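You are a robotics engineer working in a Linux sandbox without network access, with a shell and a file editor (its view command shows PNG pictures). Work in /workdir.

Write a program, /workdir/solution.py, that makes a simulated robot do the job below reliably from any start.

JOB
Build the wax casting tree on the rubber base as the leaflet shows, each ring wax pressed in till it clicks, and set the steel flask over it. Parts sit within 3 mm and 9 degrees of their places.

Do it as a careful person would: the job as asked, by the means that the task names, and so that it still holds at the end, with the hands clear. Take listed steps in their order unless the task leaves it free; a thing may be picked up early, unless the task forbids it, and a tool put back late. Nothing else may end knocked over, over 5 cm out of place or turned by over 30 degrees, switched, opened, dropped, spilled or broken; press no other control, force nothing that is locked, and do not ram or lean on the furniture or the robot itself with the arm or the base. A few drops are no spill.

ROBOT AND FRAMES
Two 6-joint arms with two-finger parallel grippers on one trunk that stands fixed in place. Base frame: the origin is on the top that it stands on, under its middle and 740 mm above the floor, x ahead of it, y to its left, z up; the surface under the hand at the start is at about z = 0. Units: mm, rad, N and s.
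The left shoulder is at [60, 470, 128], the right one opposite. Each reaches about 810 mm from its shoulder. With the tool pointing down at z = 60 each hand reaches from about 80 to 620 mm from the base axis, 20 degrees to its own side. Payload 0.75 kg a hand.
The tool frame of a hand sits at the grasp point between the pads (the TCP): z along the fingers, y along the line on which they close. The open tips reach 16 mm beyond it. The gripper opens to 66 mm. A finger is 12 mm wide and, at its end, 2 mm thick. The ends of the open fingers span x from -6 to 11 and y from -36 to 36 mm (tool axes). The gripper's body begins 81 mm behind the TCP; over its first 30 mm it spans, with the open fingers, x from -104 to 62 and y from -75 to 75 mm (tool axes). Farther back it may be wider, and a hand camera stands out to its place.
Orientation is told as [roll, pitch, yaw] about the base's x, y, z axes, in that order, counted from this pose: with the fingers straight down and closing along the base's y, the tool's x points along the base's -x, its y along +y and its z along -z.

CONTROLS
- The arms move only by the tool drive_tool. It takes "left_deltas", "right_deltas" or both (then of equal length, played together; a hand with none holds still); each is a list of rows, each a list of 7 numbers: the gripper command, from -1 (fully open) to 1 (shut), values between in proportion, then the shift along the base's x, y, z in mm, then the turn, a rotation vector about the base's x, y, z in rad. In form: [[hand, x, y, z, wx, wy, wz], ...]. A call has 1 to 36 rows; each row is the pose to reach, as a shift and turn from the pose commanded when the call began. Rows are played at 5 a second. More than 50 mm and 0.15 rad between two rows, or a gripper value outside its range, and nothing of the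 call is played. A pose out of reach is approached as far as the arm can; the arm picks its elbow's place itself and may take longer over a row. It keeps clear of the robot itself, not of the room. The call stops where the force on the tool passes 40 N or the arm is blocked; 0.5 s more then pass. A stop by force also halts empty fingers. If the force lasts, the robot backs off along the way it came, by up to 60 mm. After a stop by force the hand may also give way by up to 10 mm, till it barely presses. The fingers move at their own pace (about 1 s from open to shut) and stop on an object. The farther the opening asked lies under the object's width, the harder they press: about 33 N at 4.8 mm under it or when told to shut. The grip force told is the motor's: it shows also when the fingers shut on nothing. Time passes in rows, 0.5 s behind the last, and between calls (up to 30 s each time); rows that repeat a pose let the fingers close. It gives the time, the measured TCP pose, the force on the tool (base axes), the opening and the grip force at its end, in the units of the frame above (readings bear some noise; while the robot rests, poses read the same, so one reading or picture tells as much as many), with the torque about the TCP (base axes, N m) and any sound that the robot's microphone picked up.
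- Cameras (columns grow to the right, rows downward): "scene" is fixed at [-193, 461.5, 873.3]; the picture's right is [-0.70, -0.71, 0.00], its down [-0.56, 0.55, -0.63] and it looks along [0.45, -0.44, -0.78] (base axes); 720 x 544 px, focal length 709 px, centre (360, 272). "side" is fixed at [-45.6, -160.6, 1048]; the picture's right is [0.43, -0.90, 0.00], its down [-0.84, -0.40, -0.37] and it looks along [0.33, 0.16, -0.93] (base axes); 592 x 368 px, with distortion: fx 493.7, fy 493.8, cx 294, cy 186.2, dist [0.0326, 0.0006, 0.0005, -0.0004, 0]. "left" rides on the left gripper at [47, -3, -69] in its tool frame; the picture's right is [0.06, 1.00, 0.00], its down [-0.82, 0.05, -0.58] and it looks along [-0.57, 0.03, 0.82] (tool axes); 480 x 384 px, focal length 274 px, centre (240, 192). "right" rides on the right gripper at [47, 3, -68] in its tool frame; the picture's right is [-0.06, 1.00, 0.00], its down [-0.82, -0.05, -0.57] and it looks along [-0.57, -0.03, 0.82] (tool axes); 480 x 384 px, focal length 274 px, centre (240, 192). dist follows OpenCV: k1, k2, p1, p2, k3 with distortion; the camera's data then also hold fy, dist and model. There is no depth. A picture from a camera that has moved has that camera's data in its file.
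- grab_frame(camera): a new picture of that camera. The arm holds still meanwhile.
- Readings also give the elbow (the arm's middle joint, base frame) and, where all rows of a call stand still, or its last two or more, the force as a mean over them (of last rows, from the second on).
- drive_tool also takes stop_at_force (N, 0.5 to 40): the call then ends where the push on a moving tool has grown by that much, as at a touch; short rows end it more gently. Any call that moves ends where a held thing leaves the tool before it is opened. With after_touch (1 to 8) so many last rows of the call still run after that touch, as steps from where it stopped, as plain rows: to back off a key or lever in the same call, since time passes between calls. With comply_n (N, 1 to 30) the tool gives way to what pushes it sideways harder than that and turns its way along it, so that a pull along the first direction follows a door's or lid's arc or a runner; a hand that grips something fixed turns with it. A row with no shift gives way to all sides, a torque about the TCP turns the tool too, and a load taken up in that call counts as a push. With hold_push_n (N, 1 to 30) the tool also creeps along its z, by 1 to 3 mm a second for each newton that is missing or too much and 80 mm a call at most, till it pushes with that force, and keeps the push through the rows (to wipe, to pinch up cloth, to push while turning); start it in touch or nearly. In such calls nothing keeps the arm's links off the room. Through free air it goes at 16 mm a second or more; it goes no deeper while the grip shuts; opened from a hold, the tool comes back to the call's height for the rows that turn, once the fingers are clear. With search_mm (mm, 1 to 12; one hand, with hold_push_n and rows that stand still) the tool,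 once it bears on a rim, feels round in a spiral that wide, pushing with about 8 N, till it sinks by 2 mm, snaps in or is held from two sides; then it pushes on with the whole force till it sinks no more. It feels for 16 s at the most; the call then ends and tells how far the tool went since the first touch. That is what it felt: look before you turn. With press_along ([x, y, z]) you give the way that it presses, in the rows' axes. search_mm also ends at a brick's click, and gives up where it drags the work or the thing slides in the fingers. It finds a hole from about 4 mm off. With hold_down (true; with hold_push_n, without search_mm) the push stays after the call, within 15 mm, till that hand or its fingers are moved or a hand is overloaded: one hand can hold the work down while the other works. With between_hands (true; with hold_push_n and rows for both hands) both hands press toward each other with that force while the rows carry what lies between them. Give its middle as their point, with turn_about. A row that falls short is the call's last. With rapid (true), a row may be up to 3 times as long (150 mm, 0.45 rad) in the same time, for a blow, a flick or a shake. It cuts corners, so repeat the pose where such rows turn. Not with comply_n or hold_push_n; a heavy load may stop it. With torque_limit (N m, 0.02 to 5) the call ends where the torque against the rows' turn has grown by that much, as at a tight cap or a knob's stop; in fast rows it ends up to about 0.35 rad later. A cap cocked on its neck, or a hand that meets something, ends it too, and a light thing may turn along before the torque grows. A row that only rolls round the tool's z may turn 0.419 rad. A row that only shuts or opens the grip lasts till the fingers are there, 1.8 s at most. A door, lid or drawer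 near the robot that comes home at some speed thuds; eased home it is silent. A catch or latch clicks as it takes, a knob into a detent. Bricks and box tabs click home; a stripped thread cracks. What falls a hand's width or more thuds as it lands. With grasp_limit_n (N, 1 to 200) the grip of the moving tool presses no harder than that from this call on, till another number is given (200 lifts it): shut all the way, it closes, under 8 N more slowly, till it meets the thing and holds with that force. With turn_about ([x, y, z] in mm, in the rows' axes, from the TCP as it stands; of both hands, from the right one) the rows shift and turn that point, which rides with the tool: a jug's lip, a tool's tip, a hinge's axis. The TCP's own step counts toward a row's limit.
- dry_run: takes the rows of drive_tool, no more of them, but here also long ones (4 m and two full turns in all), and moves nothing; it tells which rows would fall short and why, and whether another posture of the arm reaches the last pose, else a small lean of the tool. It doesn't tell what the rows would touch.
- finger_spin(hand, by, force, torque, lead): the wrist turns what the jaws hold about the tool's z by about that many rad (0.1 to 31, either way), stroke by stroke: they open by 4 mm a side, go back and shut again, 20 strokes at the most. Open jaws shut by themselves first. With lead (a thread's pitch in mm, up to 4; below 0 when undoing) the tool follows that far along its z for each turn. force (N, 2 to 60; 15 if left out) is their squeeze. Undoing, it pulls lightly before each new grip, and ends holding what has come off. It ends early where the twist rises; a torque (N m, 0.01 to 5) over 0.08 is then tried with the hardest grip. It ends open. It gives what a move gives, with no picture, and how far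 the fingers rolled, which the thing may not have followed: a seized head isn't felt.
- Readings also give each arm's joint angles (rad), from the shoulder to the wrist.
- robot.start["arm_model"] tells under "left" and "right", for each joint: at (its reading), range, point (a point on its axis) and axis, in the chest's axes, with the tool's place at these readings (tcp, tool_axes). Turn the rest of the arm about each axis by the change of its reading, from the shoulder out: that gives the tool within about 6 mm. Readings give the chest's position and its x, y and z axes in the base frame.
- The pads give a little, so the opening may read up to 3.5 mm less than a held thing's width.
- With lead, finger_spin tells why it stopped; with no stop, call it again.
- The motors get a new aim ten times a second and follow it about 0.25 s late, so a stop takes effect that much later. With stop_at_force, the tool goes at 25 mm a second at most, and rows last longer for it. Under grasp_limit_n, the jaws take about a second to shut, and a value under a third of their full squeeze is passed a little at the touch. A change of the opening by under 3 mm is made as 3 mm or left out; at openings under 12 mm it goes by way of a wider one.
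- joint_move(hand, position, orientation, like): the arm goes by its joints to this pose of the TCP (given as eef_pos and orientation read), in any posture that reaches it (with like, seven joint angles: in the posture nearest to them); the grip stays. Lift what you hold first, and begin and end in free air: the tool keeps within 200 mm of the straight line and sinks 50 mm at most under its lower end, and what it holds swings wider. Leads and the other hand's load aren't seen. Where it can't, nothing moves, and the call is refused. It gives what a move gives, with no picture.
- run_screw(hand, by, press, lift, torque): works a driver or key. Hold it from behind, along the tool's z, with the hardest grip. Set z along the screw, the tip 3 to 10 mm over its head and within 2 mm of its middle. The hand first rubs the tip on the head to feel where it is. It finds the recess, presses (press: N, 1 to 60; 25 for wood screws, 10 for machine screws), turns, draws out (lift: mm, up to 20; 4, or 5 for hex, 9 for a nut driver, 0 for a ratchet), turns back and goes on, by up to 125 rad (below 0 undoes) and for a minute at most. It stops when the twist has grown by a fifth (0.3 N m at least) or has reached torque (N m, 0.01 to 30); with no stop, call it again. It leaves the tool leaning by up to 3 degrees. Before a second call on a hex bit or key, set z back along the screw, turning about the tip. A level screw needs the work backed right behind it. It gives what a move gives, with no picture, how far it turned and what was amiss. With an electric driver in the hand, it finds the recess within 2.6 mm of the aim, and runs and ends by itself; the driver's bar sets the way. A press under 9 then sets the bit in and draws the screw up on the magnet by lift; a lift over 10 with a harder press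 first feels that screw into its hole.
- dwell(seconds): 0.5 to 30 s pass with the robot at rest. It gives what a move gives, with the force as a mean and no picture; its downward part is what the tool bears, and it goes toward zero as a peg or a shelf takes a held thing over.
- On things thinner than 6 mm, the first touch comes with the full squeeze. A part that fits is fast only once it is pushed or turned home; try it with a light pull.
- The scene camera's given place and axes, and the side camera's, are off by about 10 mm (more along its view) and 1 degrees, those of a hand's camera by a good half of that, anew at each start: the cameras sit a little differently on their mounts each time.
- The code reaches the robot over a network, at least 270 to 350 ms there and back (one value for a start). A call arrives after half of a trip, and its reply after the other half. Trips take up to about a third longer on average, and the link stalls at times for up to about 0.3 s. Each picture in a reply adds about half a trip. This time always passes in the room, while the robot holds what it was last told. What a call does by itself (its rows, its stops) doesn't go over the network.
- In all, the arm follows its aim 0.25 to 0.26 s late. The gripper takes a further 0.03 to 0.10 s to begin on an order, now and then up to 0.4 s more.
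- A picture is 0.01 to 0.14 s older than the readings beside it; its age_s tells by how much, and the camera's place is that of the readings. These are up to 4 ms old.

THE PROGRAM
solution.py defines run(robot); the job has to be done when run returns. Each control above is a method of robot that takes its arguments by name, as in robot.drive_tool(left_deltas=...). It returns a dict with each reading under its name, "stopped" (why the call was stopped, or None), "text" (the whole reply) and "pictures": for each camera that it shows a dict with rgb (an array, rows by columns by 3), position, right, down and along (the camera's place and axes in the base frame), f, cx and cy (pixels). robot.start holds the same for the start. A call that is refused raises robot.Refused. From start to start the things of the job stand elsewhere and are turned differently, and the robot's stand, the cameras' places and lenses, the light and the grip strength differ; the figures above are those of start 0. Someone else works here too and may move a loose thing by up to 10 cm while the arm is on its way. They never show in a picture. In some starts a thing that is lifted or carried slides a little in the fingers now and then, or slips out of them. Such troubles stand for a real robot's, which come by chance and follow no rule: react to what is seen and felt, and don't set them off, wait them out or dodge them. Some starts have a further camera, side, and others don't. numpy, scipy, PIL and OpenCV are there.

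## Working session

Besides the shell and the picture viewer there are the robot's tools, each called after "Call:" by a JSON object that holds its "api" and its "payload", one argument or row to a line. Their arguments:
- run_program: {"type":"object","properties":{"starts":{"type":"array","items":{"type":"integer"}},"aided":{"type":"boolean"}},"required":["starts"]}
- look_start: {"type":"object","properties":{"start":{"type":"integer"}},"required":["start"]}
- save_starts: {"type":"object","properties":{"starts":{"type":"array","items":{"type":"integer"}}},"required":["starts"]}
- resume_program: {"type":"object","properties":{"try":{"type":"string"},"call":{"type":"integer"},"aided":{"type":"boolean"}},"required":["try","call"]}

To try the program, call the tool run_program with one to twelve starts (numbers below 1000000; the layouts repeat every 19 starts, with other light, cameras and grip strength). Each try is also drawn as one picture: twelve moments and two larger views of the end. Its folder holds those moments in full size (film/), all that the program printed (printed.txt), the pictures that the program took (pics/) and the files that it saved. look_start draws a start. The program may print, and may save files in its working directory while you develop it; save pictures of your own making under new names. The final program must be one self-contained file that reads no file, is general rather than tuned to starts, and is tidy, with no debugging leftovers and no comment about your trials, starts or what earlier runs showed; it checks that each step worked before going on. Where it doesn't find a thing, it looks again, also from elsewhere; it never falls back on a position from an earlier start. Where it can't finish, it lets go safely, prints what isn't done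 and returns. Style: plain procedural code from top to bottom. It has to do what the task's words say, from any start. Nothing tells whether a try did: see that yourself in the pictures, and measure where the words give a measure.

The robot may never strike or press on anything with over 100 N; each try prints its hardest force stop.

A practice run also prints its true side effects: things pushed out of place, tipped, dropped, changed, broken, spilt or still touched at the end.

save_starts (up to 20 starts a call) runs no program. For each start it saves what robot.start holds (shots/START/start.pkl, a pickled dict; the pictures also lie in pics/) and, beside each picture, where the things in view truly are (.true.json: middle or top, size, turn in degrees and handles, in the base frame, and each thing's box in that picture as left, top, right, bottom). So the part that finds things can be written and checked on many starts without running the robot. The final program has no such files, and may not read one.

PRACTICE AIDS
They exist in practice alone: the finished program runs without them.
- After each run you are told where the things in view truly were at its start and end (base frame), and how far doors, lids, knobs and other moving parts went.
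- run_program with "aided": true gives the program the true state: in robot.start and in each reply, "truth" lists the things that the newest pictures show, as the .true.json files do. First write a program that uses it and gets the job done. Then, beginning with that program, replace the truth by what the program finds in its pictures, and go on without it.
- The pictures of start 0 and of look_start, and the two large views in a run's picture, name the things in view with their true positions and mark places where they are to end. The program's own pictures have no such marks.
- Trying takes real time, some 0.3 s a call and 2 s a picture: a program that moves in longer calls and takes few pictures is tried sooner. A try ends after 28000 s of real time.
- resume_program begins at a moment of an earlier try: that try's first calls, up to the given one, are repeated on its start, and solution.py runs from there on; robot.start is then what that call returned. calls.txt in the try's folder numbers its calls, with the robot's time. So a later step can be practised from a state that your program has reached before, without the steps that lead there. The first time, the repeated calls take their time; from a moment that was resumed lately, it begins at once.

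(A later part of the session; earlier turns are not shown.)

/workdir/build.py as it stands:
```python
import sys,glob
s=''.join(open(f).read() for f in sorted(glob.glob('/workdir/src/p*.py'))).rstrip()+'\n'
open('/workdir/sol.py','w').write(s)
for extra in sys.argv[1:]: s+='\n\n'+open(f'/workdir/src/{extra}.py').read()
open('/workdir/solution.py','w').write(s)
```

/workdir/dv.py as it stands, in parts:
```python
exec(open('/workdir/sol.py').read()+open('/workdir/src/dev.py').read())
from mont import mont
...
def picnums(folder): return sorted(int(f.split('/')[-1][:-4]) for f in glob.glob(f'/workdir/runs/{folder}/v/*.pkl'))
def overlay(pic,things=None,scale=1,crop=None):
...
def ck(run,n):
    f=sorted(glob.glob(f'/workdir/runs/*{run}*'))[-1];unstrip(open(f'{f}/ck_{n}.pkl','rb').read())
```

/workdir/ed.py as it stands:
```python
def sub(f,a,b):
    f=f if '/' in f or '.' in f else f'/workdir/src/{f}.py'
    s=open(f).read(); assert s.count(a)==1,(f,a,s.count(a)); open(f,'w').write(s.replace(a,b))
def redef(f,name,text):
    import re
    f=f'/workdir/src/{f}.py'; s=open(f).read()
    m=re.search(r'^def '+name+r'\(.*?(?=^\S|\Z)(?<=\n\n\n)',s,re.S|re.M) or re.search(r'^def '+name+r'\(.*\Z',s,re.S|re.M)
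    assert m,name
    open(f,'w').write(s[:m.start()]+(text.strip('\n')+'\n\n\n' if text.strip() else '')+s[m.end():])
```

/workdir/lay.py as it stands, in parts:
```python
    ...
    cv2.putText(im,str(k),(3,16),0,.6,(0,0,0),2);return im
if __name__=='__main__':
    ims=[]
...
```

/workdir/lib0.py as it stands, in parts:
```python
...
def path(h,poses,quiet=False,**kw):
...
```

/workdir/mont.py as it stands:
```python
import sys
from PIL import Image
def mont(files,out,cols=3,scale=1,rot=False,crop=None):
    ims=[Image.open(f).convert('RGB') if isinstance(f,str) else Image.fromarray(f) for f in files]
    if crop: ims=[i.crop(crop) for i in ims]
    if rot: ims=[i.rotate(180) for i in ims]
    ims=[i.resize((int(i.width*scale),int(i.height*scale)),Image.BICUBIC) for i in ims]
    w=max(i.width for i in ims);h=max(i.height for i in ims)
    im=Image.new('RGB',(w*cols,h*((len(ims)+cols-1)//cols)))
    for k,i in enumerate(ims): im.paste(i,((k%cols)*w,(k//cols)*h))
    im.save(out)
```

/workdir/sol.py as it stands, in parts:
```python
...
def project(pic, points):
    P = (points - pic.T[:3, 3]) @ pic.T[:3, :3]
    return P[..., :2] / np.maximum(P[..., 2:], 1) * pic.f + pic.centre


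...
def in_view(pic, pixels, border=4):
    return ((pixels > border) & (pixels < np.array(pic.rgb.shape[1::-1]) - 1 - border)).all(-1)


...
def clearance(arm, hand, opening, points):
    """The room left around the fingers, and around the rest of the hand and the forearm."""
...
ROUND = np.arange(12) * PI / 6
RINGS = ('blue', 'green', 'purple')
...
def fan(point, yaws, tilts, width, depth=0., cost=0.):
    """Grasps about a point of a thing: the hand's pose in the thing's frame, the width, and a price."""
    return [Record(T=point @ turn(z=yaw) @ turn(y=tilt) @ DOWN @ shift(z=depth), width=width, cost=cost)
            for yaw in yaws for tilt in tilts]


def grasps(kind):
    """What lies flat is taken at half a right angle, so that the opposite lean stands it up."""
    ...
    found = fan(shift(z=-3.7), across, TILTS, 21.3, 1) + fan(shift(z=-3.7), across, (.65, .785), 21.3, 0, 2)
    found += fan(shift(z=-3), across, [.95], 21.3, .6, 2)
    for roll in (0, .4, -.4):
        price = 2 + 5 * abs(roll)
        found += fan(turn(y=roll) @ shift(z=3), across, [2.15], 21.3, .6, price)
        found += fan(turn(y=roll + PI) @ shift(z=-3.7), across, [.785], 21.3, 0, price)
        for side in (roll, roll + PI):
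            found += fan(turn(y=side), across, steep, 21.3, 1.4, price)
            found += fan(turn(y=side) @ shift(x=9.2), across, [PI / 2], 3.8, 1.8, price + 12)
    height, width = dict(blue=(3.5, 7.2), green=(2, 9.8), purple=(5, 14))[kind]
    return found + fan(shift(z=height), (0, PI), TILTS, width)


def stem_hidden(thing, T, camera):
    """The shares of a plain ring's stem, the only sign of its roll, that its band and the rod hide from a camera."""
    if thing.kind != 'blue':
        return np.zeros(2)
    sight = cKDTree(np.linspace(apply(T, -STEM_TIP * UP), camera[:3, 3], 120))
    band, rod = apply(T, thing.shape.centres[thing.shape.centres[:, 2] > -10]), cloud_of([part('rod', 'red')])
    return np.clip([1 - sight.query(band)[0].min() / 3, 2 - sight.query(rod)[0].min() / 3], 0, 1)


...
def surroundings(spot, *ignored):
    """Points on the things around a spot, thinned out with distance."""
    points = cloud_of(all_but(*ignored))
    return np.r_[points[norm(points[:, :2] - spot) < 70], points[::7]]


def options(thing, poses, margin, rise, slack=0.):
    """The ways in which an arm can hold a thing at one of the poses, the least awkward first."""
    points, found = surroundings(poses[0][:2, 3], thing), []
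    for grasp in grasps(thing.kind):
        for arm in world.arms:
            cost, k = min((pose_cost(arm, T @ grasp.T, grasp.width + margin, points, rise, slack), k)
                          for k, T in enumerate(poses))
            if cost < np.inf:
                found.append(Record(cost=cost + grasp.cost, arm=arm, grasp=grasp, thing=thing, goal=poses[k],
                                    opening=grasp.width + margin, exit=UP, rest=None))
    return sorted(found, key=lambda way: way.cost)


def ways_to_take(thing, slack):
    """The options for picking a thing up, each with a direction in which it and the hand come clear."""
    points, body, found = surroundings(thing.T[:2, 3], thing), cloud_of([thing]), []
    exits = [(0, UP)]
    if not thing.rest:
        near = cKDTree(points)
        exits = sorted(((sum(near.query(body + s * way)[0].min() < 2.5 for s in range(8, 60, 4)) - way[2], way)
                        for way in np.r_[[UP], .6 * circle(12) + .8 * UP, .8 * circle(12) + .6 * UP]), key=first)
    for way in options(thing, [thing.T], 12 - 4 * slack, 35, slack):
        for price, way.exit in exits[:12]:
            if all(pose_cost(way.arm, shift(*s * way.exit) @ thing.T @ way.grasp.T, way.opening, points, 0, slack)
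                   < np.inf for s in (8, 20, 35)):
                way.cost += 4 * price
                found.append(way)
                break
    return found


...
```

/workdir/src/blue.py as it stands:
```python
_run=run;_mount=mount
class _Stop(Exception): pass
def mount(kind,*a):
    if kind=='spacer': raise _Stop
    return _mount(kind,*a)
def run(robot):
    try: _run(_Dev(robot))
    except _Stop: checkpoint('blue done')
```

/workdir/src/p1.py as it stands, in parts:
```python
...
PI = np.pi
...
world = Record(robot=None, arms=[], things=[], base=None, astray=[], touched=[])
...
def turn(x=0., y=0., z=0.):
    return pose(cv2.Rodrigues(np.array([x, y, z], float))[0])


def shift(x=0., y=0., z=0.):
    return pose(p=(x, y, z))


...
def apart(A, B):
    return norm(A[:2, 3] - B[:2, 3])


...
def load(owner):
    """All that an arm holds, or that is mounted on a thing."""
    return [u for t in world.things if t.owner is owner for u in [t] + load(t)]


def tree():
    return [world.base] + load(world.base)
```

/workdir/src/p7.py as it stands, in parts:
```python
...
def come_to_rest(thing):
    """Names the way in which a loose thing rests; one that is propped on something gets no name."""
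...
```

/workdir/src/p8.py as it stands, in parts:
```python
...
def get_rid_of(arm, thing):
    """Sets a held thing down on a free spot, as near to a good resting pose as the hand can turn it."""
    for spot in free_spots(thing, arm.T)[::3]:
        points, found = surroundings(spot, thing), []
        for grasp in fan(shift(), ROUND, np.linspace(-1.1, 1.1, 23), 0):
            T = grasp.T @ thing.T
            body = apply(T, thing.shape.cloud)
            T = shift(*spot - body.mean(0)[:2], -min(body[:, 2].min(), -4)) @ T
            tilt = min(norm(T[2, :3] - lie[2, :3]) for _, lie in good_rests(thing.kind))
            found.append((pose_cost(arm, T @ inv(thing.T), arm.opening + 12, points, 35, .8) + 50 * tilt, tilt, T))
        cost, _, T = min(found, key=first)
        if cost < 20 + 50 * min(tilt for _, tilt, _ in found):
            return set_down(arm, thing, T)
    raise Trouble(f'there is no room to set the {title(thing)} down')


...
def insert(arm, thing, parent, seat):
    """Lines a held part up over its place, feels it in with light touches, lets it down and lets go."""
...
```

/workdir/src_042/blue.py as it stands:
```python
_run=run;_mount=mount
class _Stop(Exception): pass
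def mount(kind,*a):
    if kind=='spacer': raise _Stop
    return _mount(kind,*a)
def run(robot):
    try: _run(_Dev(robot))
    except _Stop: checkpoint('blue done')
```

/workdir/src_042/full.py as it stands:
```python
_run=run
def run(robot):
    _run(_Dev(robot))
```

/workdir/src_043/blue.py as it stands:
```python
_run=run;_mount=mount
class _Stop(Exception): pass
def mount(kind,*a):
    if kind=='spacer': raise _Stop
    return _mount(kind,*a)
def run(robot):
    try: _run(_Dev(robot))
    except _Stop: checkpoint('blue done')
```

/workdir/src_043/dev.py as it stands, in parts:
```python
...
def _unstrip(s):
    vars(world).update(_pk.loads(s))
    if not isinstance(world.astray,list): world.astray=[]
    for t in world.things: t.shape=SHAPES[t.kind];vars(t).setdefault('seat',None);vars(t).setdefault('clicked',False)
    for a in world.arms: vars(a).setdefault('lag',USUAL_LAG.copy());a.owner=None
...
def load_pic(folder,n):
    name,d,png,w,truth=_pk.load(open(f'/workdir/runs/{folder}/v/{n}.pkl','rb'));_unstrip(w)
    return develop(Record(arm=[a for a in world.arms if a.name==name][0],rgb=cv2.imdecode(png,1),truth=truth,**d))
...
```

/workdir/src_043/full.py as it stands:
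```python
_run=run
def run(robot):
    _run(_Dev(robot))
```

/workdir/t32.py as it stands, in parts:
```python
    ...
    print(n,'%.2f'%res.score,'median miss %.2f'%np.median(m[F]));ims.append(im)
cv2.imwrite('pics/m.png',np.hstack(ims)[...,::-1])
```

```bash
cd /workdir && python3 - <<'EOF'
from ed import *
sub('src/dev.py',"vars(t).setdefault('clicked',False)","vars(t).setdefault('clicks',int(vars(t).get('clicked',0)));vars(t).setdefault('presses',0)")
EOF
python3 build.py; grep -H -E "FOUND (blue|green|purple|runner|rod|spacer) None|SETBACK neither" runs/0{39,40,41,43}*/log.txt | sed 's/  */ /g; s/runs.//; s/.log.txt//' | awk -F: '{c[$1]++; if (c[$1]<=4) print}' | cut -c1-110
```

```text
039_start21:#313 FOUND blue None [125.39 235.39 45.98]
039_start31:#166 FOUND blue None [333.1 389.63 8.54]
039_start31:#263 FOUND blue None [349.92 399.57 8.53]
039_start33:#193 FOUND rod None [ 428.51 -241.68 4.48]
039_start33:#193 SETBACK neither arm can bring the red rod to its place 
039_start33:#194 SETBACK neither arm can bring the red rod to its place 
039_start33:#195 SETBACK neither arm can bring the red rod to its place 
039_start36:#310 FOUND blue None [ 100.67 -121.58 25.52]
040_start25:#295 SETBACK neither arm can bring the blue ring to its place 
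040_start25:#296 SETBACK neither arm can bring the blue ring to its place 
040_start25:#297 SETBACK neither arm can bring the blue ring to its place 
040_start25:#298 SETBACK neither arm can bring the blue ring to its place 
040_start28:#274 FOUND blue None [235.09 -6.1 15.28]
040_start28:#274 SETBACK neither arm can bring the blue ring to its place 
040_start28:#275 SETBACK neither arm can bring the blue ring to its place 
040_start28:#276 SETBACK neither arm can bring the blue ring to its place 
040_start30:#301 SETBACK neither arm can bring the blue ring to its place 
040_start30:#302 SETBACK neither arm can bring the blue ring to its place 
040_start30:#303 SETBACK neither arm can bring the blue ring to its place 
040_start30:#304 SETBACK neither arm can bring the blue ring to its place 
040_start31:#252 FOUND blue None [251.31 74.57 8.35]
040_start31:#380 FOUND blue None [335.69 -61.16 11.95]
040_start31:#380 SETBACK neither arm can bring the blue ring to its place 
040_start31:#381 SETBACK neither arm can bring the blue ring to its place 
040_start33:#333 FOUND blue None [ 385.14 -184.99 24.09]
040_start33:#472 SETBACK neither arm can bring the blue ring to its place 
040_start33:#473 SETBACK neither arm can bring the blue ring to its place 
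040_start33:#474 SETBACK neither arm can bring the blue ring to its place 
040_start36:#272 FOUND blue None [ 37.11 -129.56 8.17]
040_start36:#272 SETBACK neither arm can bring the blue ring to its place 
040_start36:#273 SETBACK neither arm can bring the blue ring to its place 
040_start36:#274 SETBACK neither arm can bring the blue ring to its place 
041_start28:#201 FOUND blue None [171.28 -97.2 8.64]
041_start28:#248 FOUND blue None [104.65 -45.98 8.46]
041_start28:#328 FOUND blue None [229.4 39.61 11.53]
041_start28:#328 SETBACK neither arm can bring the blue ring to its place 
041_start30:#242 FOUND blue None [285.8 -15.16 8.03]
041_start30:#242 SETBACK neither arm can bring the blue ring to its place 
041_start30:#243 SETBACK neither arm can bring the blue ring to its place 
041_start30:#244 SETBACK neither arm can bring the blue ring to its place 
041_start35:#515 FOUND blue None [ 365.71 -126.17 12.15]
041_start35:#577 SETBACK neither arm can bring the blue ring to its place 
041_start35:#578 SETBACK neither arm can bring the blue ring to its place 
041_start35:#578 SETBACK neither arm can bring the blue ring to its place 
043_start47:#404 FOUND blue None [220.26 -19.99 14.01]
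043_start47:#404 SETBACK neither arm can bring the blue ring to its place 
043_start47:#405 SETBACK neither arm can bring the blue ring to its place 
043_start47:#406 SETBACK neither arm can bring the blue ring to its place 
043_start55:#695 FOUND green None [131.7 -62.27 7.99]
043_start55:#818 SETBACK neither arm can bring the green ring to its place 
043_start55:#819 SETBACK neither arm can bring the green ring to its place 
043_start55:#819 SETBACK neither arm can bring the green ring to its place 
```

```bash
cd /workdir && cat > t34.py <<'EOF'
from dv import *
CASES=[('039_start33',193,'rod'),('040_start25',295,'blue'),('040_start28',274,'blue'),('040_start30',301,'blue'),('040_start31',380,'blue'),('040_start33',472,'blue'),('040_start36',272,'blue'),('041_start28',328,'blue'),('041_start30',242,'blue'),('041_start35',577,'blue'),('043_start47',404,'blue'),('043_start55',818,'green')]
if __name__=='__main__':
  ims=[]
  for f,n,k in CASES:
    ck(f,n);t=[t for t in world.things if t.kind==k and t.owner is None]
    print(f,[(u.rest,u.T[:3,3].round(),'r%.0f'%apart(u.T,world.base.T),u.T[2,:3].round(1)) for u in t],len(tree()))
    p=t[0].T[:3,3];best=None
    for m in [m for m in picnums(f) if m<=n][-70:]:
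        pic=load_pic(f,m);u=project(pic,p)
        if in_view(pic,u,50) and pic.masks[t[0].colour][int(u[1])-25:int(u[1])+25,int(u[0])-25:int(u[0])+25].sum()>150 and not load(pic.arm): best=m
    if best:
        pic=load_pic(f,best);ck(f,n);im=overlay(pic,None,1.5,(p,80));cv2.putText(im,f,(60,14),0,.5,(255,255,0),1);ims.append(im)
  mont(ims,'pics/m.png',6)
EOF
./py t34.py | sed 's/array//g; s/  */ /g'
```

```text
039_start33 [(None, ([ 429., -242., 4.]), 'r107', ([-0.3, -1. , -0. ]))] 1
040_start25 [('lying', ([392., -65., 1.]), 'r114', ([-0., 1., -0.]))] 6
040_start28 [(None, ([235., -6., 15.]), 'r36', ([ 0.9, 0. , -0.4]))] 6
040_start30 [('lying', ([ 484., -587., 1.]), 'r616', ([-0., 1., 0.]))] 6
040_start31 [(None, ([336., -61., 12.]), 'r32', ([ 0.1, 0.9, -0.4]))] 6
040_start33 [(None, ([ 385., -185., 24.]), 'r39', ([ 0.7, -0.5, 0.5]))] 6
040_start36 [(None, ([ 37., -130., 8.]), 'r32', ([0., 1., 0.]))] 6
041_start28 [(None, ([171., -97., 9.]), 'r116', ([-0.9, -0. , 0.4])), (None, ([229., 40., 12.]), 'r36', ([-0.1, -0.9, -0.4]))] 5
041_start30 [(None, ([286., -15., 8.]), 'r31', ([-0., -1., -0.]))] 6
041_start35 [(None, ([ 366., -126., 12.]), 'r35', ([-0.1, -0.9, -0.4]))] 6
043_start47 [(None, ([220., -20., 14.]), 'r37', ([-0.6, -0.8, -0. ]))] 6
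043_start55 [(None, ([132., -62., 8.]), 'r106', ([0.9, 0. , 0.4]))] 12
```

View /workdir/pics/m.png

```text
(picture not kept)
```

```bash
cd /workdir && cat > /tmp/e3.py <<'EOF'
import sys; sys.path.insert(0,'/workdir')
from ed import *
sub('p6',"def stem_hidden(",'''def odd_grasps(kind):
    """More ways to take a fallen ring, at any roll that is clear of stem and head: across it, by wall or by faces."""
    found, angles = [], np.arange(24) * PI / 12
    for roll in angles:
        spin = turn(y=roll)
        if abs(spin[2, 0]) < (.9 if kind == 'blue' else .6):
            found += fan(spin, [PI / 2], angles, 21.3, 2, 10 + 6 * abs(spin[2, 0]))
        if -.8 < spin[2, 0] < (2 if kind == 'blue' else .4):
            found += fan(spin @ shift(x=9.2), ROUND[3::6], angles[abs(np.sin(angles)) > .7], 4.8, 1.8, 20)
        if kind == 'blue' or spin[2, 2] < .3:
            found += fan(spin @ shift(z=3.5), (0, PI), [0], 7.2, 0, 10)
    return found


def stem_hidden(''')
sub('p6',"across, [PI / 2], 3.8, 1.8, price + 12)","across, [PI / 2], 4.8, 1.8, price + 12)")
sub('p6',"def options(thing, poses, margin, rise, slack=0.):","def options(thing, poses, margin, rise, slack=0., fallen=False):")
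sub('p6',"    for grasp in grasps(thing.kind):\n","    for grasp in grasps(thing.kind) + (odd_grasps(thing.kind) if fallen else []):\n")
sub('p6',"    for way in options(thing, [thing.T], 12 - 4 * slack, 35, slack):\n","""    fallen = thing.kind in RINGS and (not thing.rest or thing.rest == 'lying' and slack)
    for way in options(thing, [thing.T], 12 - 4 * slack, 35, slack, fallen):
""")
sub('p8',"""        for grasp in fan(shift(), ROUND, np.linspace(-1.1, 1.1, 23), 0):
            T = grasp.T @ thing.T
""","""        for T in [grasp.T @ turn(x=aside) @ thing.T for aside in (0, .7, -.7)
                  for grasp in fan(shift(), ROUND, np.linspace(-1.1, 1.1, 23), 0)]:
""")
EOF
python3 /tmp/e3.py; python3 build.py; cat > t35.py <<'EOF'
from t34 import *
for f,n,k in CASES:
    ck(f,n);ts=[t for t in world.things if t.kind==k and t.owner is None][-1:];t=ts[0];t0=time.time()
    if k=='rod': come_to_rest(t)
    o=[]
    for sl in (0,.5,1):
        W=ways_to_take(t,sl);W.sort(key=lambda w:w.cost)
        o.append(f'{len(W)}'+(' w%.0f c%.0f lean%.1f side%.1f ex%.1f room%.1f'%(W[0].grasp.width,W[0].cost,np.arccos(-(t.T@W[0].grasp.T)[2,2]),(t.T@W[0].grasp.T)[2,1],W[0].exit[2],clearance(W[0].arm,t.T@W[0].grasp.T,W[0].opening,surroundings(t.T[:2,3],t))[0]) if W else ''))
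    print(f,t.rest,' | '.join(o),f'{time.time()-t0:.0f}s',flush=True)
EOF
./py t35.py
```

```text
039_start33 lying 2 w8 c5 lean0.3 side0.0 ex1.0 room45.3 | 4 w8 c4 lean0.3 side0.0 ex1.0 room46.2 | 4 w8 c4 lean0.0 side0.0 ex1.0 room44.0 0s
040_start25 lying 0 | 0 | 14 w21 c18 lean0.0 side0.0 ex1.0 room20.7 0s
040_start28 None 1 w5 c38 lean0.8 side-0.4 ex0.8 room1.2 | 1 w5 c35 lean0.8 side-0.4 ex0.8 room1.2 | 7 w21 c24 lean0.5 side-0.1 ex0.8 room-0.7 1s
040_start30 lying 0 | 0 | 0 0s
040_start31 None 6 w21 c23 lean0.2 side0.1 ex0.8 room1.1 | 12 w21 c20 lean0.4 side-0.1 ex0.8 room0.9 | 22 w21 c17 lean0.4 side0.0 ex0.8 room-0.1 3s
040_start33 None 24 w21 c17 lean0.1 side0.1 ex0.8 room6.4 | 35 w21 c17 lean0.2 side0.1 ex0.8 room5.7 | 47 w21 c16 lean0.2 side0.1 ex0.8 room5.7 2s
040_start36 None 0 | 0 | 2 w21 c31 lean0.3 side0.0 ex0.8 room-1.0 3s
041_start28 None 4 w5 c31 lean0.3 side-0.2 ex1.0 room1.7 | 15 w5 c29 lean0.3 side-0.2 ex1.0 room2.5 | 31 w5 c27 lean0.2 side0.1 ex1.0 room0.7 3s
041_start30 None 0 | 4 w5 c33 lean0.3 side0.0 ex0.8 room-0.1 | 18 w5 c30 lean0.3 side0.0 ex0.8 room-0.4 3s
041_start35 None 0 | 12 w21 c21 lean0.4 side0.2 ex1.0 room-0.2 | 22 w21 c18 lean0.4 side0.2 ex1.0 room-0.1 2s
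043_start47 None 14 w5 c27 lean0.2 side-0.0 ex0.8 room1.1 | 29 w5 c24 lean0.2 side-0.0 ex0.8 room1.5 | 51 w21 c22 lean0.3 side-0.3 ex0.8 room0.5 3s
043_start55 None 11 w7 c9 lean0.1 side-0.0 ex1.0 room45.7 | 11 w7 c9 lean0.1 side-0.0 ex1.0 room45.7 | 11 w7 c9 lean0.1 side-0.0 ex1.0 room45.7 0s
```

```bash
cd /workdir && cp -r src src_044 && cat > t36.py <<'EOF'
from dv import *
import builtins,dis,types
# undefined global names
def codes(c):
    yield c
    for k in c.co_consts:
        if isinstance(k,types.CodeType): yield from codes(k)
src=open(sys.argv[1] if sys.argv[1:] else 'sol.py').read()
used={i.argval for c in codes(compile(src,'s','exec')) for i in dis.get_instructions(c) if i.opname in('LOAD_GLOBAL','LOAD_NAME')}
G={};exec(src,G)
print('undefined',[u for u in used if u not in G and not hasattr(builtins,u)]);print('unused',[g for g in G if g not in used])
EOF
./py t36.py; grep -n "world.clicks\|\.clicked" src/p*.py src/full.py src/blue.py; python3 build.py dev full
```

```text
undefined ['log', 'DEG', 'checkpoint']
unused ['__builtins__', '__doc__', 'run']
```

Call:
{"api": "run_program", "payload": {
  "starts": [57,58,59,61,62,64,67,70,73,75]
}}

```text
start 57: the program ran to its end; ended at 1330 s after 692 calls; force stops 0; side effects: none; picture: runs/044_start57/film.png
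truly, at the start (base frame, mm): rubber sprue base middle [222.0, 23.0, 11.0], turned -16.0 degrees; red sprue rod middle [360.0, 120.0, 42.0], turned -90.0 degrees; orange wax runner middle [100.0, 189.0, 6.0], turned 65.0 degrees; red wax spacer middle [405.0, -145.0, 17.0], turned 177.0 degrees; yellow wax runner middle [442.0, 409.0, 6.0], turned -158.0 degrees; steel casting flask middle [372.0, -364.0, 60.0], turned -162.0 degrees; blue ring wax middle [270.0, 310.0, 25.0], turned 0.0 degrees; blue ring wax middle [270.0, 270.0, 25.0], turned 0.0 degrees; blue ring wax middle [270.0, 230.0, 25.0], turned 0.0 degrees; blue ring wax middle [270.0, 190.0, 25.0], turned 0.0 degrees; green ring wax middle [247.0, -87.0, 4.0], turned 140.0 degrees; green ring wax middle [416.0, -50.0, 4.0], turned -109.0 degrees; green ring wax middle [116.0, -90.0, 4.0], turned 36.0 degrees; green ring wax middle [407.0, 3.0, 4.0], turned -64.0 degrees; purple ring wax middle [311.0, -221.0, 5.0], turned -68.0 degrees; casting leaflet middle [586.0, 73.0, 133.0], turned -84.0 degrees
truly, at the end (base frame, mm): rubber sprue base middle [222.0, 21.0, 11.0], turned -16.0 degrees; red sprue rod middle [223.0, 21.0, 44.0], turned -106.0 degrees; orange wax runner middle [223.0, 21.0, 28.0], turned -14.0 degrees; red wax spacer middle [222.0, 21.0, 51.0], turned -85.0 degrees; yellow wax runner middle [223.0, 20.0, 74.0], turned 74.0 degrees; steel casting flask middle [223.0, 21.0, 66.0], turned -118.0 degrees; blue ring wax middle [229.0, 48.0, 43.0], turned -14.0 degrees; blue ring wax middle [249.0, 14.0, 43.0], turned 169.0 degrees; blue ring wax middle [196.0, 28.0, 43.0], turned -17.0 degrees; blue ring wax middle [216.0, -6.0, 43.0], turned -13.0 degrees; green ring wax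 middle [249.0, 13.0, 89.0], turned -16.0 degrees; green ring wax middle [215.0, -6.0, 89.0], turned -14.0 degrees; green ring wax middle [196.0, 28.0, 89.0], turned -15.0 degrees; green ring wax middle [230.0, 47.0, 89.0], turned -14.0 degrees; purple ring wax middle [223.0, 21.0, 93.0], turned 168.0 degrees
Setback: the red spacer does not show where it was.
The tree stands in its flask.

start 58: the program ran to its end; ended at 1436 s after 762 calls; force stops 0; side effects: none; picture: runs/044_start58/film.png
truly, at the start (base frame, mm): rubber sprue base middle [285.0, 15.0, 11.0], turned -95.0 degrees; red sprue rod middle [360.0, 120.0, 42.0], turned -90.0 degrees; orange wax runner middle [260.0, 408.0, 6.0], turned 14.0 degrees; red wax spacer middle [183.0, 42.0, 17.0], turned -92.0 degrees; yellow wax runner middle [598.0, 228.0, 6.0], turned 128.0 degrees; steel casting flask middle [117.0, -216.0, 60.0], turned 131.0 degrees; blue ring wax middle [270.0, 310.0, 25.0], turned 0.0 degrees; blue ring wax middle [270.0, 270.0, 25.0], turned 0.0 degrees; blue ring wax middle [270.0, 230.0, 25.0], turned 0.0 degrees; blue ring wax middle [270.0, 190.0, 25.0], turned 0.0 degrees; green ring wax middle [406.0, 12.0, 4.0], turned 106.0 degrees; green ring wax middle [230.0, -401.0, 4.0], turned -96.0 degrees; green ring wax middle [408.0, -117.0, 4.0], turned 166.0 degrees; green ring wax middle [366.0, -229.0, 4.0], turned 179.0 degrees; purple ring wax middle [255.0, 106.0, 5.0], turned 88.0 degrees; casting leaflet middle [564.0, -54.0, 133.0], turned -86.0 degrees
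truly, at the end (base frame, mm): rubber sprue base middle [286.0, 14.0, 11.0], turned -95.0 degrees; red sprue rod middle [286.0, 14.0, 44.0], turned -97.0 degrees; orange wax runner middle [286.0, 14.0, 28.0], turned 84.0 degrees; red wax spacer middle [286.0, 14.0, 51.0], turned -76.0 degrees; yellow wax runner middle [286.0, 14.0, 74.0], turned 84.0 degrees; steel casting flask middle [285.0, 14.0, 66.0], turned 6.0 degrees; blue ring wax middle [313.0, 11.0, 43.0], turned 80.0 degrees; blue ring wax middle [258.0, 17.0, 43.0], turned 84.0 degrees; blue ring wax middle [283.0, -13.0, 43.0], turned 83.0 degrees; blue ring wax middle [289.0, 42.0, 43.0], turned -94.0 degrees; green ring wax middle [289.0, 42.0, 89.0], turned 86.0 degrees; green ring wax middle [259.0, 17.0, 89.0], turned 80.0 degrees; green ring wax middle [283.0, -13.0, 89.0], turned 88.0 degrees; green ring wax middle [313.0, 11.0, 89.0], turned 82.0 degrees; purple ring wax middle [286.0, 14.0, 93.0], turned -95.0 degrees
The tree stands in its flask.

start 59: the program ran to its end; ended at 2098 s after 942 calls; force stops 1, the hardest at 49 N; side effects: none; picture: runs/044_start59/film.png
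truly, at the start (base frame, mm): rubber sprue base middle [139.0, 230.0, 11.0], turned -101.0 degrees; red sprue rod middle [360.0, 120.0, 42.0], turned -90.0 degrees; orange wax runner middle [340.0, 267.0, 6.0], turned 170.0 degrees; red wax spacer middle [250.0, -32.0, 17.0], turned 50.0 degrees; yellow wax runner middle [206.0, 422.0, 6.0], turned -91.0 degrees; steel casting flask middle [336.0, -221.0, 60.0], turned 132.0 degrees; blue ring wax middle [270.0, 310.0, 25.0], turned 0.0 degrees; blue ring wax middle [270.0, 270.0, 25.0], turned 0.0 degrees; blue ring wax middle [270.0, 230.0, 25.0], turned 0.0 degrees; blue ring wax middle [270.0, 190.0, 25.0], turned 0.0 degrees; green ring wax middle [387.0, -6.0, 4.0], turned 82.0 degrees; green ring wax middle [97.0, -303.0, 4.0], turned -49.0 degrees; green ring wax middle [471.0, -28.0, 4.0], turned -91.0 degrees; green ring wax middle [310.0, -57.0, 4.0], turned 121.0 degrees; purple ring wax middle [426.0, -95.0, 5.0], turned 55.0 degrees
truly, at the end (base frame, mm): rubber sprue base middle [142.0, 220.0, 11.0], turned -98.0 degrees; red sprue rod middle [143.0, 220.0, 44.0], turned -97.0 degrees; orange wax runner middle [143.0, 220.0, 28.0], turned 173.0 degrees; red wax spacer middle [143.0, 220.0, 51.0], turned -118.0 degrees; yellow wax runner middle [143.0, 219.0, 74.0], turned -6.0 degrees; steel casting flask middle [336.0, -221.0, 60.0], turned 132.0 degrees; blue ring wax middle [170.0, 217.0, 43.0], turned -94.0 degrees; blue ring wax middle [146.0, 248.0, 43.0], turned -97.0 degrees; blue ring wax middle [139.0, 193.0, 43.0], turned -97.0 degrees; blue ring wax middle [116.0, 224.0, 43.0], turned -98.0 degrees; green ring wax middle [146.0, 247.0, 89.0], turned -100.0 degrees; green ring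 wax middle [171.0, 217.0, 91.0], turned -106.0 degrees; green ring wax middle [113.0, 217.0, 10.0], turned -121.0 degrees; green ring wax middle [140.0, 192.0, 89.0], turned -97.0 degrees; purple ring wax middle [426.0, -95.0, 5.0], turned 55.0 degrees
Setback: the green ring does not show where it was.
Setback: the green ring does not show where it was.
Setback: the left arm did not get there: stopped in row 6 (left hand): the force on the tool passed its limit at 49 N (the readings are from after the stop); the commanded pose is now the measured one.
Setback: the green ring does not show where it was.
Setback: there is no clear way for the arm.
Setback: there is no clear way for the arm.
Setback: neither arm can bring the green ring to its place.
Setback: neither arm can bring the green ring to its place.
Not done; still to be seated: 1 steel flask, 2 green ring, 1 purple ring.

start 61: the program ran to its end; ended at 1242 s after 644 calls; force stops 0; side effects: none; picture: runs/044_start61/film.png
truly, at the start (base frame, mm): rubber sprue base middle [305.0, 3.0, 11.0], turned 104.0 degrees; red sprue rod middle [360.0, 120.0, 42.0], turned -90.0 degrees; orange wax runner middle [360.0, 272.0, 6.0], turned -79.0 degrees; red wax spacer middle [230.0, -137.0, 17.0], turned -157.0 degrees; yellow wax runner middle [196.0, 182.0, 6.0], turned -18.0 degrees; steel casting flask middle [337.0, -243.0, 60.0], turned -87.0 degrees; blue ring wax middle [270.0, 310.0, 25.0], turned 0.0 degrees; blue ring wax middle [270.0, 270.0, 25.0], turned 0.0 degrees; blue ring wax middle [270.0, 230.0, 25.0], turned 0.0 degrees; blue ring wax middle [270.0, 190.0, 25.0], turned 0.0 degrees; green ring wax middle [414.0, -19.0, 4.0], turned 144.0 degrees; green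 ring wax middle [136.0, 22.0, 4.0], turned 150.0 degrees; green ring wax middle [161.0, -168.0, 4.0], turned -169.0 degrees; green ring wax middle [341.0, -378.0, 4.0], turned -9.0 degrees; purple ring wax middle [423.0, -185.0, 5.0], turned 5.0 degrees; casting leaflet middle [584.0, 66.0, 133.0], turned -88.0 degrees
truly, at the end (base frame, mm): rubber sprue base middle [305.0, 4.0, 11.0], turned 104.0 degrees; red sprue rod middle [306.0, 4.0, 44.0], turned 104.0 degrees; orange wax runner middle [306.0, 4.0, 28.0], turned -77.0 degrees; red wax spacer middle [306.0, 4.0, 51.0], turned -31.0 degrees; yellow wax runner middle [306.0, 4.0, 74.0], turned -167.0 degrees; steel casting flask middle [305.0, 4.0, 66.0], turned -43.0 degrees; blue ring wax middle [332.0, 10.0, 43.0], turned -73.0 degrees; blue ring wax middle [279.0, -2.0, 43.0], turned 104.0 degrees; blue ring wax middle [312.0, -23.0, 43.0], turned -79.0 degrees; blue ring wax middle [299.0, 31.0, 43.0], turned -77.0 degrees; green ring wax middle [280.0, -2.0, 89.0], turned 106.0 degrees; green ring wax middle [300.0, 31.0, 89.0], turned 105.0 degrees; green ring wax middle [313.0, -23.0, 89.0], turned 104.0 degrees; green ring wax middle [333.0, 11.0, 89.0], turned 104.0 degrees; purple ring wax middle [306.0, 4.0, 93.0], turned -75.0 degrees
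The tree stands in its flask.

start 62: the program ran to its end; ended at 1471 s after 772 calls; force stops 0; side effects: none; picture: runs/044_start62/film.png
truly, at the start (base frame, mm): rubber sprue base middle [332.0, 8.0, 11.0], turned -40.0 degrees; red sprue rod middle [360.0, 120.0, 42.0], turned -90.0 degrees; orange wax runner middle [386.0, 211.0, 6.0], turned -75.0 degrees; red wax spacer middle [148.0, 9.0, 17.0], turned 3.0 degrees; yellow wax runner middle [430.0, 431.0, 6.0], turned -60.0 degrees; steel casting flask middle [341.0, -218.0, 60.0], turned 92.0 degrees; blue ring wax middle [270.0, 310.0, 25.0], turned 0.0 degrees; blue ring wax middle [270.0, 270.0, 25.0], turned 0.0 degrees; blue ring wax middle [270.0, 230.0, 25.0], turned 0.0 degrees; blue ring wax middle [270.0, 190.0, 25.0], turned 0.0 degrees; green ring wax middle [350.0, -387.0, 4.0], turned 22.0 degrees; green ring wax middle [458.0, -106.0, 4.0], turned 68.0 degrees; green ring wax middle [467.0, -221.0, 4.0], turned 59.0 degrees; green ring wax middle [527.0, -267.0, 4.0], turned 118.0 degrees; purple ring wax middle [301.0, -428.0, 5.0], turned 177.0 degrees; casting leaflet middle [604.0, 32.0, 133.0], turned -92.0 degrees
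truly, at the end (base frame, mm): rubber sprue base middle [333.0, 8.0, 11.0], turned -40.0 degrees; red sprue rod middle [333.0, 8.0, 44.0], turned -38.0 degrees; orange wax runner middle [333.0, 8.0, 28.0], turned 51.0 degrees; red wax spacer middle [333.0, 8.0, 51.0], turned 50.0 degrees; yellow wax runner middle [332.0, 8.0, 74.0], turned -38.0 degrees; steel casting flask middle [332.0, 8.0, 66.0], turned 87.0 degrees; blue ring wax middle [311.0, 25.0, 43.0], turned 50.0 degrees; blue ring wax middle [315.0, -13.0, 43.0], turned -131.0 degrees; blue ring wax middle [354.0, -9.0, 43.0], turned -130.0 degrees; blue ring wax middle [350.0, 29.0, 43.0], turned -128.0 degrees; green ring wax middle [311.0, 25.0, 89.0], turned -126.0 degrees; green ring wax middle [354.0, -9.0, 89.0], turned -131.0 degrees; green ring wax middle [350.0, 30.0, 89.0], turned -130.0 degrees; green ring wax middle [315.0, -14.0, 89.0], turned -125.0 degrees; purple ring wax middle [333.0, 8.0, 93.0], turned 49.0 degrees
Setback: the blue ring does not show where it was.
The tree stands in its flask.

start 64: the program ran to its end; ended at 1400 s after 720 calls; force stops 0; side effects: none; picture: runs/044_start64/film.png
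truly, at the start (base frame, mm): rubber sprue base middle [288.0, 36.0, 11.0], turned 93.0 degrees; red sprue rod middle [360.0, 120.0, 42.0], turned -90.0 degrees; orange wax runner middle [347.0, 263.0, 6.0], turned -83.0 degrees; red wax spacer middle [364.0, -229.0, 17.0], turned 88.0 degrees; yellow wax runner middle [344.0, 358.0, 6.0], turned 106.0 degrees; steel casting flask middle [417.0, -138.0, 60.0], turned -56.0 degrees; blue ring wax middle [270.0, 310.0, 25.0], turned 0.0 degrees; blue ring wax middle [270.0, 270.0, 25.0], turned 0.0 degrees; blue ring wax middle [270.0, 230.0, 25.0], turned 0.0 degrees; blue ring wax middle [270.0, 190.0, 25.0], turned 0.0 degrees; green ring wax middle [411.0, -358.0, 4.0], turned -42.0 degrees; green ring wax middle [188.0, -21.0, 4.0], turned -5.0 degrees; green ring wax middle [437.0, -290.0, 4.0], turned -4.0 degrees; green ring wax middle [242.0, -420.0, 4.0], turned 19.0 degrees; purple ring wax middle [309.0, -141.0, 5.0], turned -160.0 degrees; casting leaflet middle [601.0, -13.0, 133.0], turned -89.0 degrees
truly, at the end (base frame, mm): rubber sprue base middle [286.0, 42.0, 11.0], turned 90.0 degrees; orange wax runner middle [286.0, 41.0, 28.0], turned 0.0 degrees; red wax spacer middle [286.0, 41.0, 51.0], turned -65.0 degrees; yellow wax runner middle [286.0, 41.0, 74.0], turned 90.0 degrees; steel casting flask middle [286.0, 41.0, 66.0], turned 10.0 degrees; blue ring wax middle [313.0, 41.0, 43.0], turned -91.0 degrees; blue ring wax middle [286.0, 69.0, 43.0], turned -91.0 degrees; blue ring wax middle [286.0, 14.0, 43.0], turned 89.0 degrees; blue ring wax middle [258.0, 41.0, 43.0], turned 90.0 degrees; green ring wax middle [286.0, 13.0, 89.0], turned 89.0 degrees; green ring wax middle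 [258.0, 41.0, 89.0], turned 91.0 degrees; green ring wax middle [313.0, 41.0, 89.0], turned 93.0 degrees; green ring wax middle [286.0, 68.0, 89.0], turned 90.0 degrees; purple ring wax middle [286.0, 41.0, 93.0], turned -86.0 degrees
Setback: the blue ring cannot be mounted the way that it is held.
The tree stands in its flask.

start 67: the program ran to its end; ended at 1257 s after 663 calls; force stops 0; side effects: none; picture: runs/044_start67/film.png
truly, at the start (base frame, mm): rubber sprue base middle [260.0, 67.0, 11.0], turned 78.0 degrees; red sprue rod middle [360.0, 120.0, 42.0], turned -90.0 degrees; orange wax runner middle [392.0, 13.0, 6.0], turned 100.0 degrees; red wax spacer middle [271.0, -460.0, 17.0], turned -15.0 degrees; yellow wax runner middle [405.0, 218.0, 6.0], turned 20.0 degrees; steel casting flask middle [377.0, -188.0, 60.0], turned -143.0 degrees; blue ring wax middle [270.0, 310.0, 25.0], turned 0.0 degrees; blue ring wax middle [270.0, 270.0, 25.0], turned 0.0 degrees; blue ring wax middle [270.0, 230.0, 25.0], turned 0.0 degrees; blue ring wax middle [270.0, 190.0, 25.0], turned 0.0 degrees; green ring wax middle [232.0, -75.0, 4.0], turned 132.0 degrees; green ring wax middle [161.0, -271.0, 4.0], turned -105.0 degrees; green ring wax middle [442.0, -313.0, 4.0], turned 132.0 degrees; green ring wax middle [171.0, -132.0, 4.0], turned 123.0 degrees; purple ring wax middle [393.0, -79.0, 5.0], turned 127.0 degrees; casting leaflet middle [576.0, 82.0, 133.0], turned -91.0 degrees
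truly, at the end (base frame, mm): rubber sprue base middle [262.0, 67.0, 11.0], turned 78.0 degrees; red sprue rod middle [262.0, 67.0, 44.0], turned -102.0 degrees; orange wax runner middle [262.0, 67.0, 28.0], turned 78.0 degrees; red wax spacer middle [262.0, 67.0, 51.0], turned -91.0 degrees; yellow wax runner middle [262.0, 67.0, 74.0], turned 168.0 degrees; steel casting flask middle [262.0, 68.0, 66.0], turned -155.0 degrees; blue ring wax middle [289.0, 61.0, 43.0], turned -103.0 degrees; blue ring wax middle [235.0, 73.0, 43.0], turned 74.0 degrees; blue ring wax middle [267.0, 94.0, 43.0], turned -103.0 degrees; blue ring wax middle [256.0, 40.0, 43.0], turned 79.0 degrees; green ring wax middle [256.0, 40.0, 89.0], turned 77.0 degrees; green ring wax middle [289.0, 61.0, 89.0], turned 82.0 degrees; green ring wax middle [235.0, 73.0, 89.0], turned 76.0 degrees; green ring wax middle [268.0, 94.0, 89.0], turned 80.0 degrees; purple ring wax middle [262.0, 67.0, 93.0], turned 80.0 degrees
Setback: the orange runner does not show where it was.
The tree stands in its flask.

start 70: the program ran to its end; ended at 1285 s after 683 calls; force stops 0; side effects: none; picture: runs/044_start70/film.png
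truly, at the start (base frame, mm): rubber sprue base middle [242.0, 31.0, 11.0], turned -56.0 degrees; red sprue rod middle [360.0, 120.0, 42.0], turned -90.0 degrees; orange wax runner middle [384.0, -35.0, 6.0], turned -78.0 degrees; red wax spacer middle [300.0, -205.0, 17.0], turned -32.0 degrees; yellow wax runner middle [309.0, 419.0, 6.0], turned 75.0 degrees; steel casting flask middle [223.0, -437.0, 60.0], turned 34.0 degrees; blue ring wax middle [270.0, 310.0, 25.0], turned 0.0 degrees; blue ring wax middle [270.0, 270.0, 25.0], turned 0.0 degrees; blue ring wax middle [270.0, 230.0, 25.0], turned 0.0 degrees; blue ring wax middle [270.0, 190.0, 25.0], turned 0.0 degrees; green ring wax middle [354.0, -223.0, 4.0], turned -59.0 degrees; green ring wax middle [133.0, -82.0, 4.0], turned -122.0 degrees; green ring wax middle [460.0, -226.0, 4.0], turned 109.0 degrees; green ring wax middle [441.0, -142.0, 4.0], turned -22.0 degrees; purple ring wax middle [217.0, -228.0, 5.0], turned -28.0 degrees; casting leaflet middle [605.0, -30.0, 133.0], turned -89.0 degrees
truly, at the end (base frame, mm): rubber sprue base middle [243.0, 32.0, 11.0], turned -56.0 degrees; red sprue rod middle [243.0, 31.0, 44.0], turned -56.0 degrees; orange wax runner middle [243.0, 31.0, 28.0], turned 34.0 degrees; red wax spacer middle [244.0, 32.0, 51.0], turned -92.0 degrees; yellow wax runner middle [243.0, 31.0, 74.0], turned -146.0 degrees; steel casting flask middle [243.0, 32.0, 66.0], turned -83.0 degrees; blue ring wax middle [228.0, 54.0, 43.0], turned 34.0 degrees; blue ring wax middle [259.0, 9.0, 43.0], turned 35.0 degrees; blue ring wax middle [221.0, 16.0, 43.0], turned 34.0 degrees; blue ring wax middle [266.0, 47.0, 43.0], turned -148.0 degrees; green ring wax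 middle [259.0, 8.0, 89.0], turned -148.0 degrees; green ring wax middle [266.0, 47.0, 89.0], turned -145.0 degrees; green ring wax middle [220.0, 16.0, 89.0], turned -145.0 degrees; green ring wax middle [228.0, 54.0, 89.0], turned -149.0 degrees; purple ring wax middle [243.0, 31.0, 93.0], turned 33.0 degrees
Setback: the orange runner does not show where it was.
The tree stands in its flask.

start 73: the program ran to its end; ended at 3416 s after 1597 calls; force stops 0; side effects: none; picture: runs/044_start73/film.png
truly, at the start (base frame, mm): rubber sprue base middle [385.0, -159.0, 11.0], turned -10.0 degrees; red sprue rod middle [360.0, 120.0, 42.0], turned -90.0 degrees; orange wax runner middle [104.0, 284.0, 6.0], turned 112.0 degrees; red wax spacer middle [152.0, -1.0, 17.0], turned -1.0 degrees; yellow wax runner middle [420.0, 301.0, 6.0], turned -158.0 degrees; steel casting flask middle [387.0, -401.0, 60.0], turned -75.0 degrees; blue ring wax middle [270.0, 310.0, 25.0], turned 0.0 degrees; blue ring wax middle [270.0, 270.0, 25.0], turned 0.0 degrees; blue ring wax middle [270.0, 230.0, 25.0], turned 0.0 degrees; blue ring wax middle [270.0, 190.0, 25.0], turned 0.0 degrees; green ring wax middle [416.0, 50.0, 4.0], turned -59.0 degrees; green ring wax middle [295.0, -59.0, 4.0], turned 45.0 degrees; green ring wax middle [182.0, -359.0, 4.0], turned -126.0 degrees; green ring wax middle [363.0, -301.0, 4.0], turned 111.0 degrees; purple ring wax middle [236.0, 107.0, 5.0], turned 130.0 degrees; casting leaflet middle [590.0, -50.0, 133.0], turned -89.0 degrees
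truly, at the end (base frame, mm): rubber sprue base middle [385.0, -156.0, 11.0], turned -10.0 degrees; red sprue rod middle [386.0, -157.0, 44.0], turned 170.0 degrees; orange wax runner middle [385.0, -157.0, 28.0], turned -10.0 degrees; red wax spacer middle [386.0, -157.0, 51.0], turned 162.0 degrees; yellow wax runner middle [386.0, -158.0, 74.0], turned -10.0 degrees; steel casting flask middle [387.0, -401.0, 60.0], turned -75.0 degrees; blue ring wax middle [390.0, -130.0, 43.0], turned 80.0 degrees; blue ring wax middle [358.0, -152.0, 43.0], turned 80.0 degrees; blue ring wax middle [380.0, -184.0, 43.0], turned -102.0 degrees; blue ring wax middle [412.0, -162.0, 43.0], turned -102.0 degrees; green ring wax middle [413.0, -163.0, 89.0], turned 80.0 degrees; green ring wax middle [381.0, -185.0, 89.0], turned 79.0 degrees; green ring wax middle [359.0, -153.0, 89.0], turned 82.0 degrees; green ring wax middle [391.0, -131.0, 89.0], turned 80.0 degrees; purple ring wax middle [387.0, -158.0, 94.0], turned -46.0 degrees
Setback: the purple ring does not show where it was.
Setback: the fingers did not get around the purple ring.
Setback: the purple ring does not show where it was.
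Setback: the purple ring is nowhere to be seen.
Setback: the purple ring is nowhere to be seen.
Setback: the purple ring is nowhere to be seen.
Setback: the purple ring is nowhere to be seen.
Setback: the purple ring is nowhere to be seen.
Not done; still to be seated: 1 steel flask, 1 purple ring.

start 75: the program ran to its end; ended at 1555 s after 767 calls; force stops 0; side effects: none; picture: runs/044_start75/film.png
truly, at the start (base frame, mm): rubber sprue base middle [21.0, -134.0, 11.0], turned -29.0 degrees; red sprue rod middle [310.0, 120.0, 42.0], turned -90.0 degrees; orange wax runner middle [160.0, -54.0, 6.0], turned 166.0 degrees; red wax spacer middle [382.0, 15.0, 17.0], turned -76.0 degrees; yellow wax runner middle [136.0, 149.0, 6.0], turned -147.0 degrees; steel casting flask middle [349.0, -103.0, 60.0], turned -60.0 degrees; blue ring wax middle [220.0, 310.0, 25.0], turned 0.0 degrees; blue ring wax middle [220.0, 270.0, 25.0], turned 0.0 degrees; blue ring wax middle [220.0, 230.0, 25.0], turned 0.0 degrees; blue ring wax middle [220.0, 190.0, 25.0], turned 0.0 degrees; green ring wax middle [313.0, 28.0, 4.0], turned 56.0 degrees; green ring wax middle [129.0, -201.0, 4.0], turned -21.0 degrees; green ring wax middle [339.0, -280.0, 4.0], turned 157.0 degrees; green ring wax middle [301.0, -378.0, 4.0], turned -123.0 degrees; purple ring wax middle [187.0, -369.0, 5.0], turned -53.0 degrees; casting leaflet middle [536.0, 1.0, 133.0], turned -89.0 degrees
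truly, at the end (base frame, mm): rubber sprue base middle [22.0, -133.0, 11.0], turned -29.0 degrees; red sprue rod middle [22.0, -133.0, 44.0], turned -30.0 degrees; orange wax runner middle [22.0, -133.0, 28.0], turned -120.0 degrees; red wax spacer middle [22.0, -133.0, 51.0], turned -147.0 degrees; yellow wax runner middle [22.0, -132.0, 74.0], turned 149.0 degrees; steel casting flask middle [349.0, -103.0, 60.0], turned -60.0 degrees; blue ring wax middle [46.0, -147.0, 43.0], turned 60.0 degrees; blue ring wax middle [35.0, -109.0, 43.0], turned 60.0 degrees; blue ring wax middle [-2.0, -119.0, 43.0], turned 59.0 degrees; green ring wax middle [7.0, -155.0, 89.0], turned -121.0 degrees; green ring wax middle [45.0, -146.0, 89.0], turned -124.0 degrees; green ring wax middle [36.0, -109.0, 89.0], turned -120.0 degrees; green ring wax middle [-2.0, -118.0, 89.0], turned -121.0 degrees; purple ring wax middle [25.0, -126.0, 96.0], turned 151.0 degrees
Setback: the blue ring does not show where it was.
Setback: the purple ring does not show where it was.
Setback: the right arm did not get there: out of reach.
Setback: the right arm did not get there: out of reach.
Setback: the right arm did not get there: out of reach.
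Setback: the right arm did not get there: out of reach.
Setback: the right arm did not get there: out of reach.
Setback: the right arm did not get there: out of reach.
Setback: the right arm did not get there: out of reach.
Setback: the right arm did not get there: out of reach.
Setback: the right arm did not get there: out of reach.
Not done; still to be seated: 1 steel flask, 1 purple ring.
```

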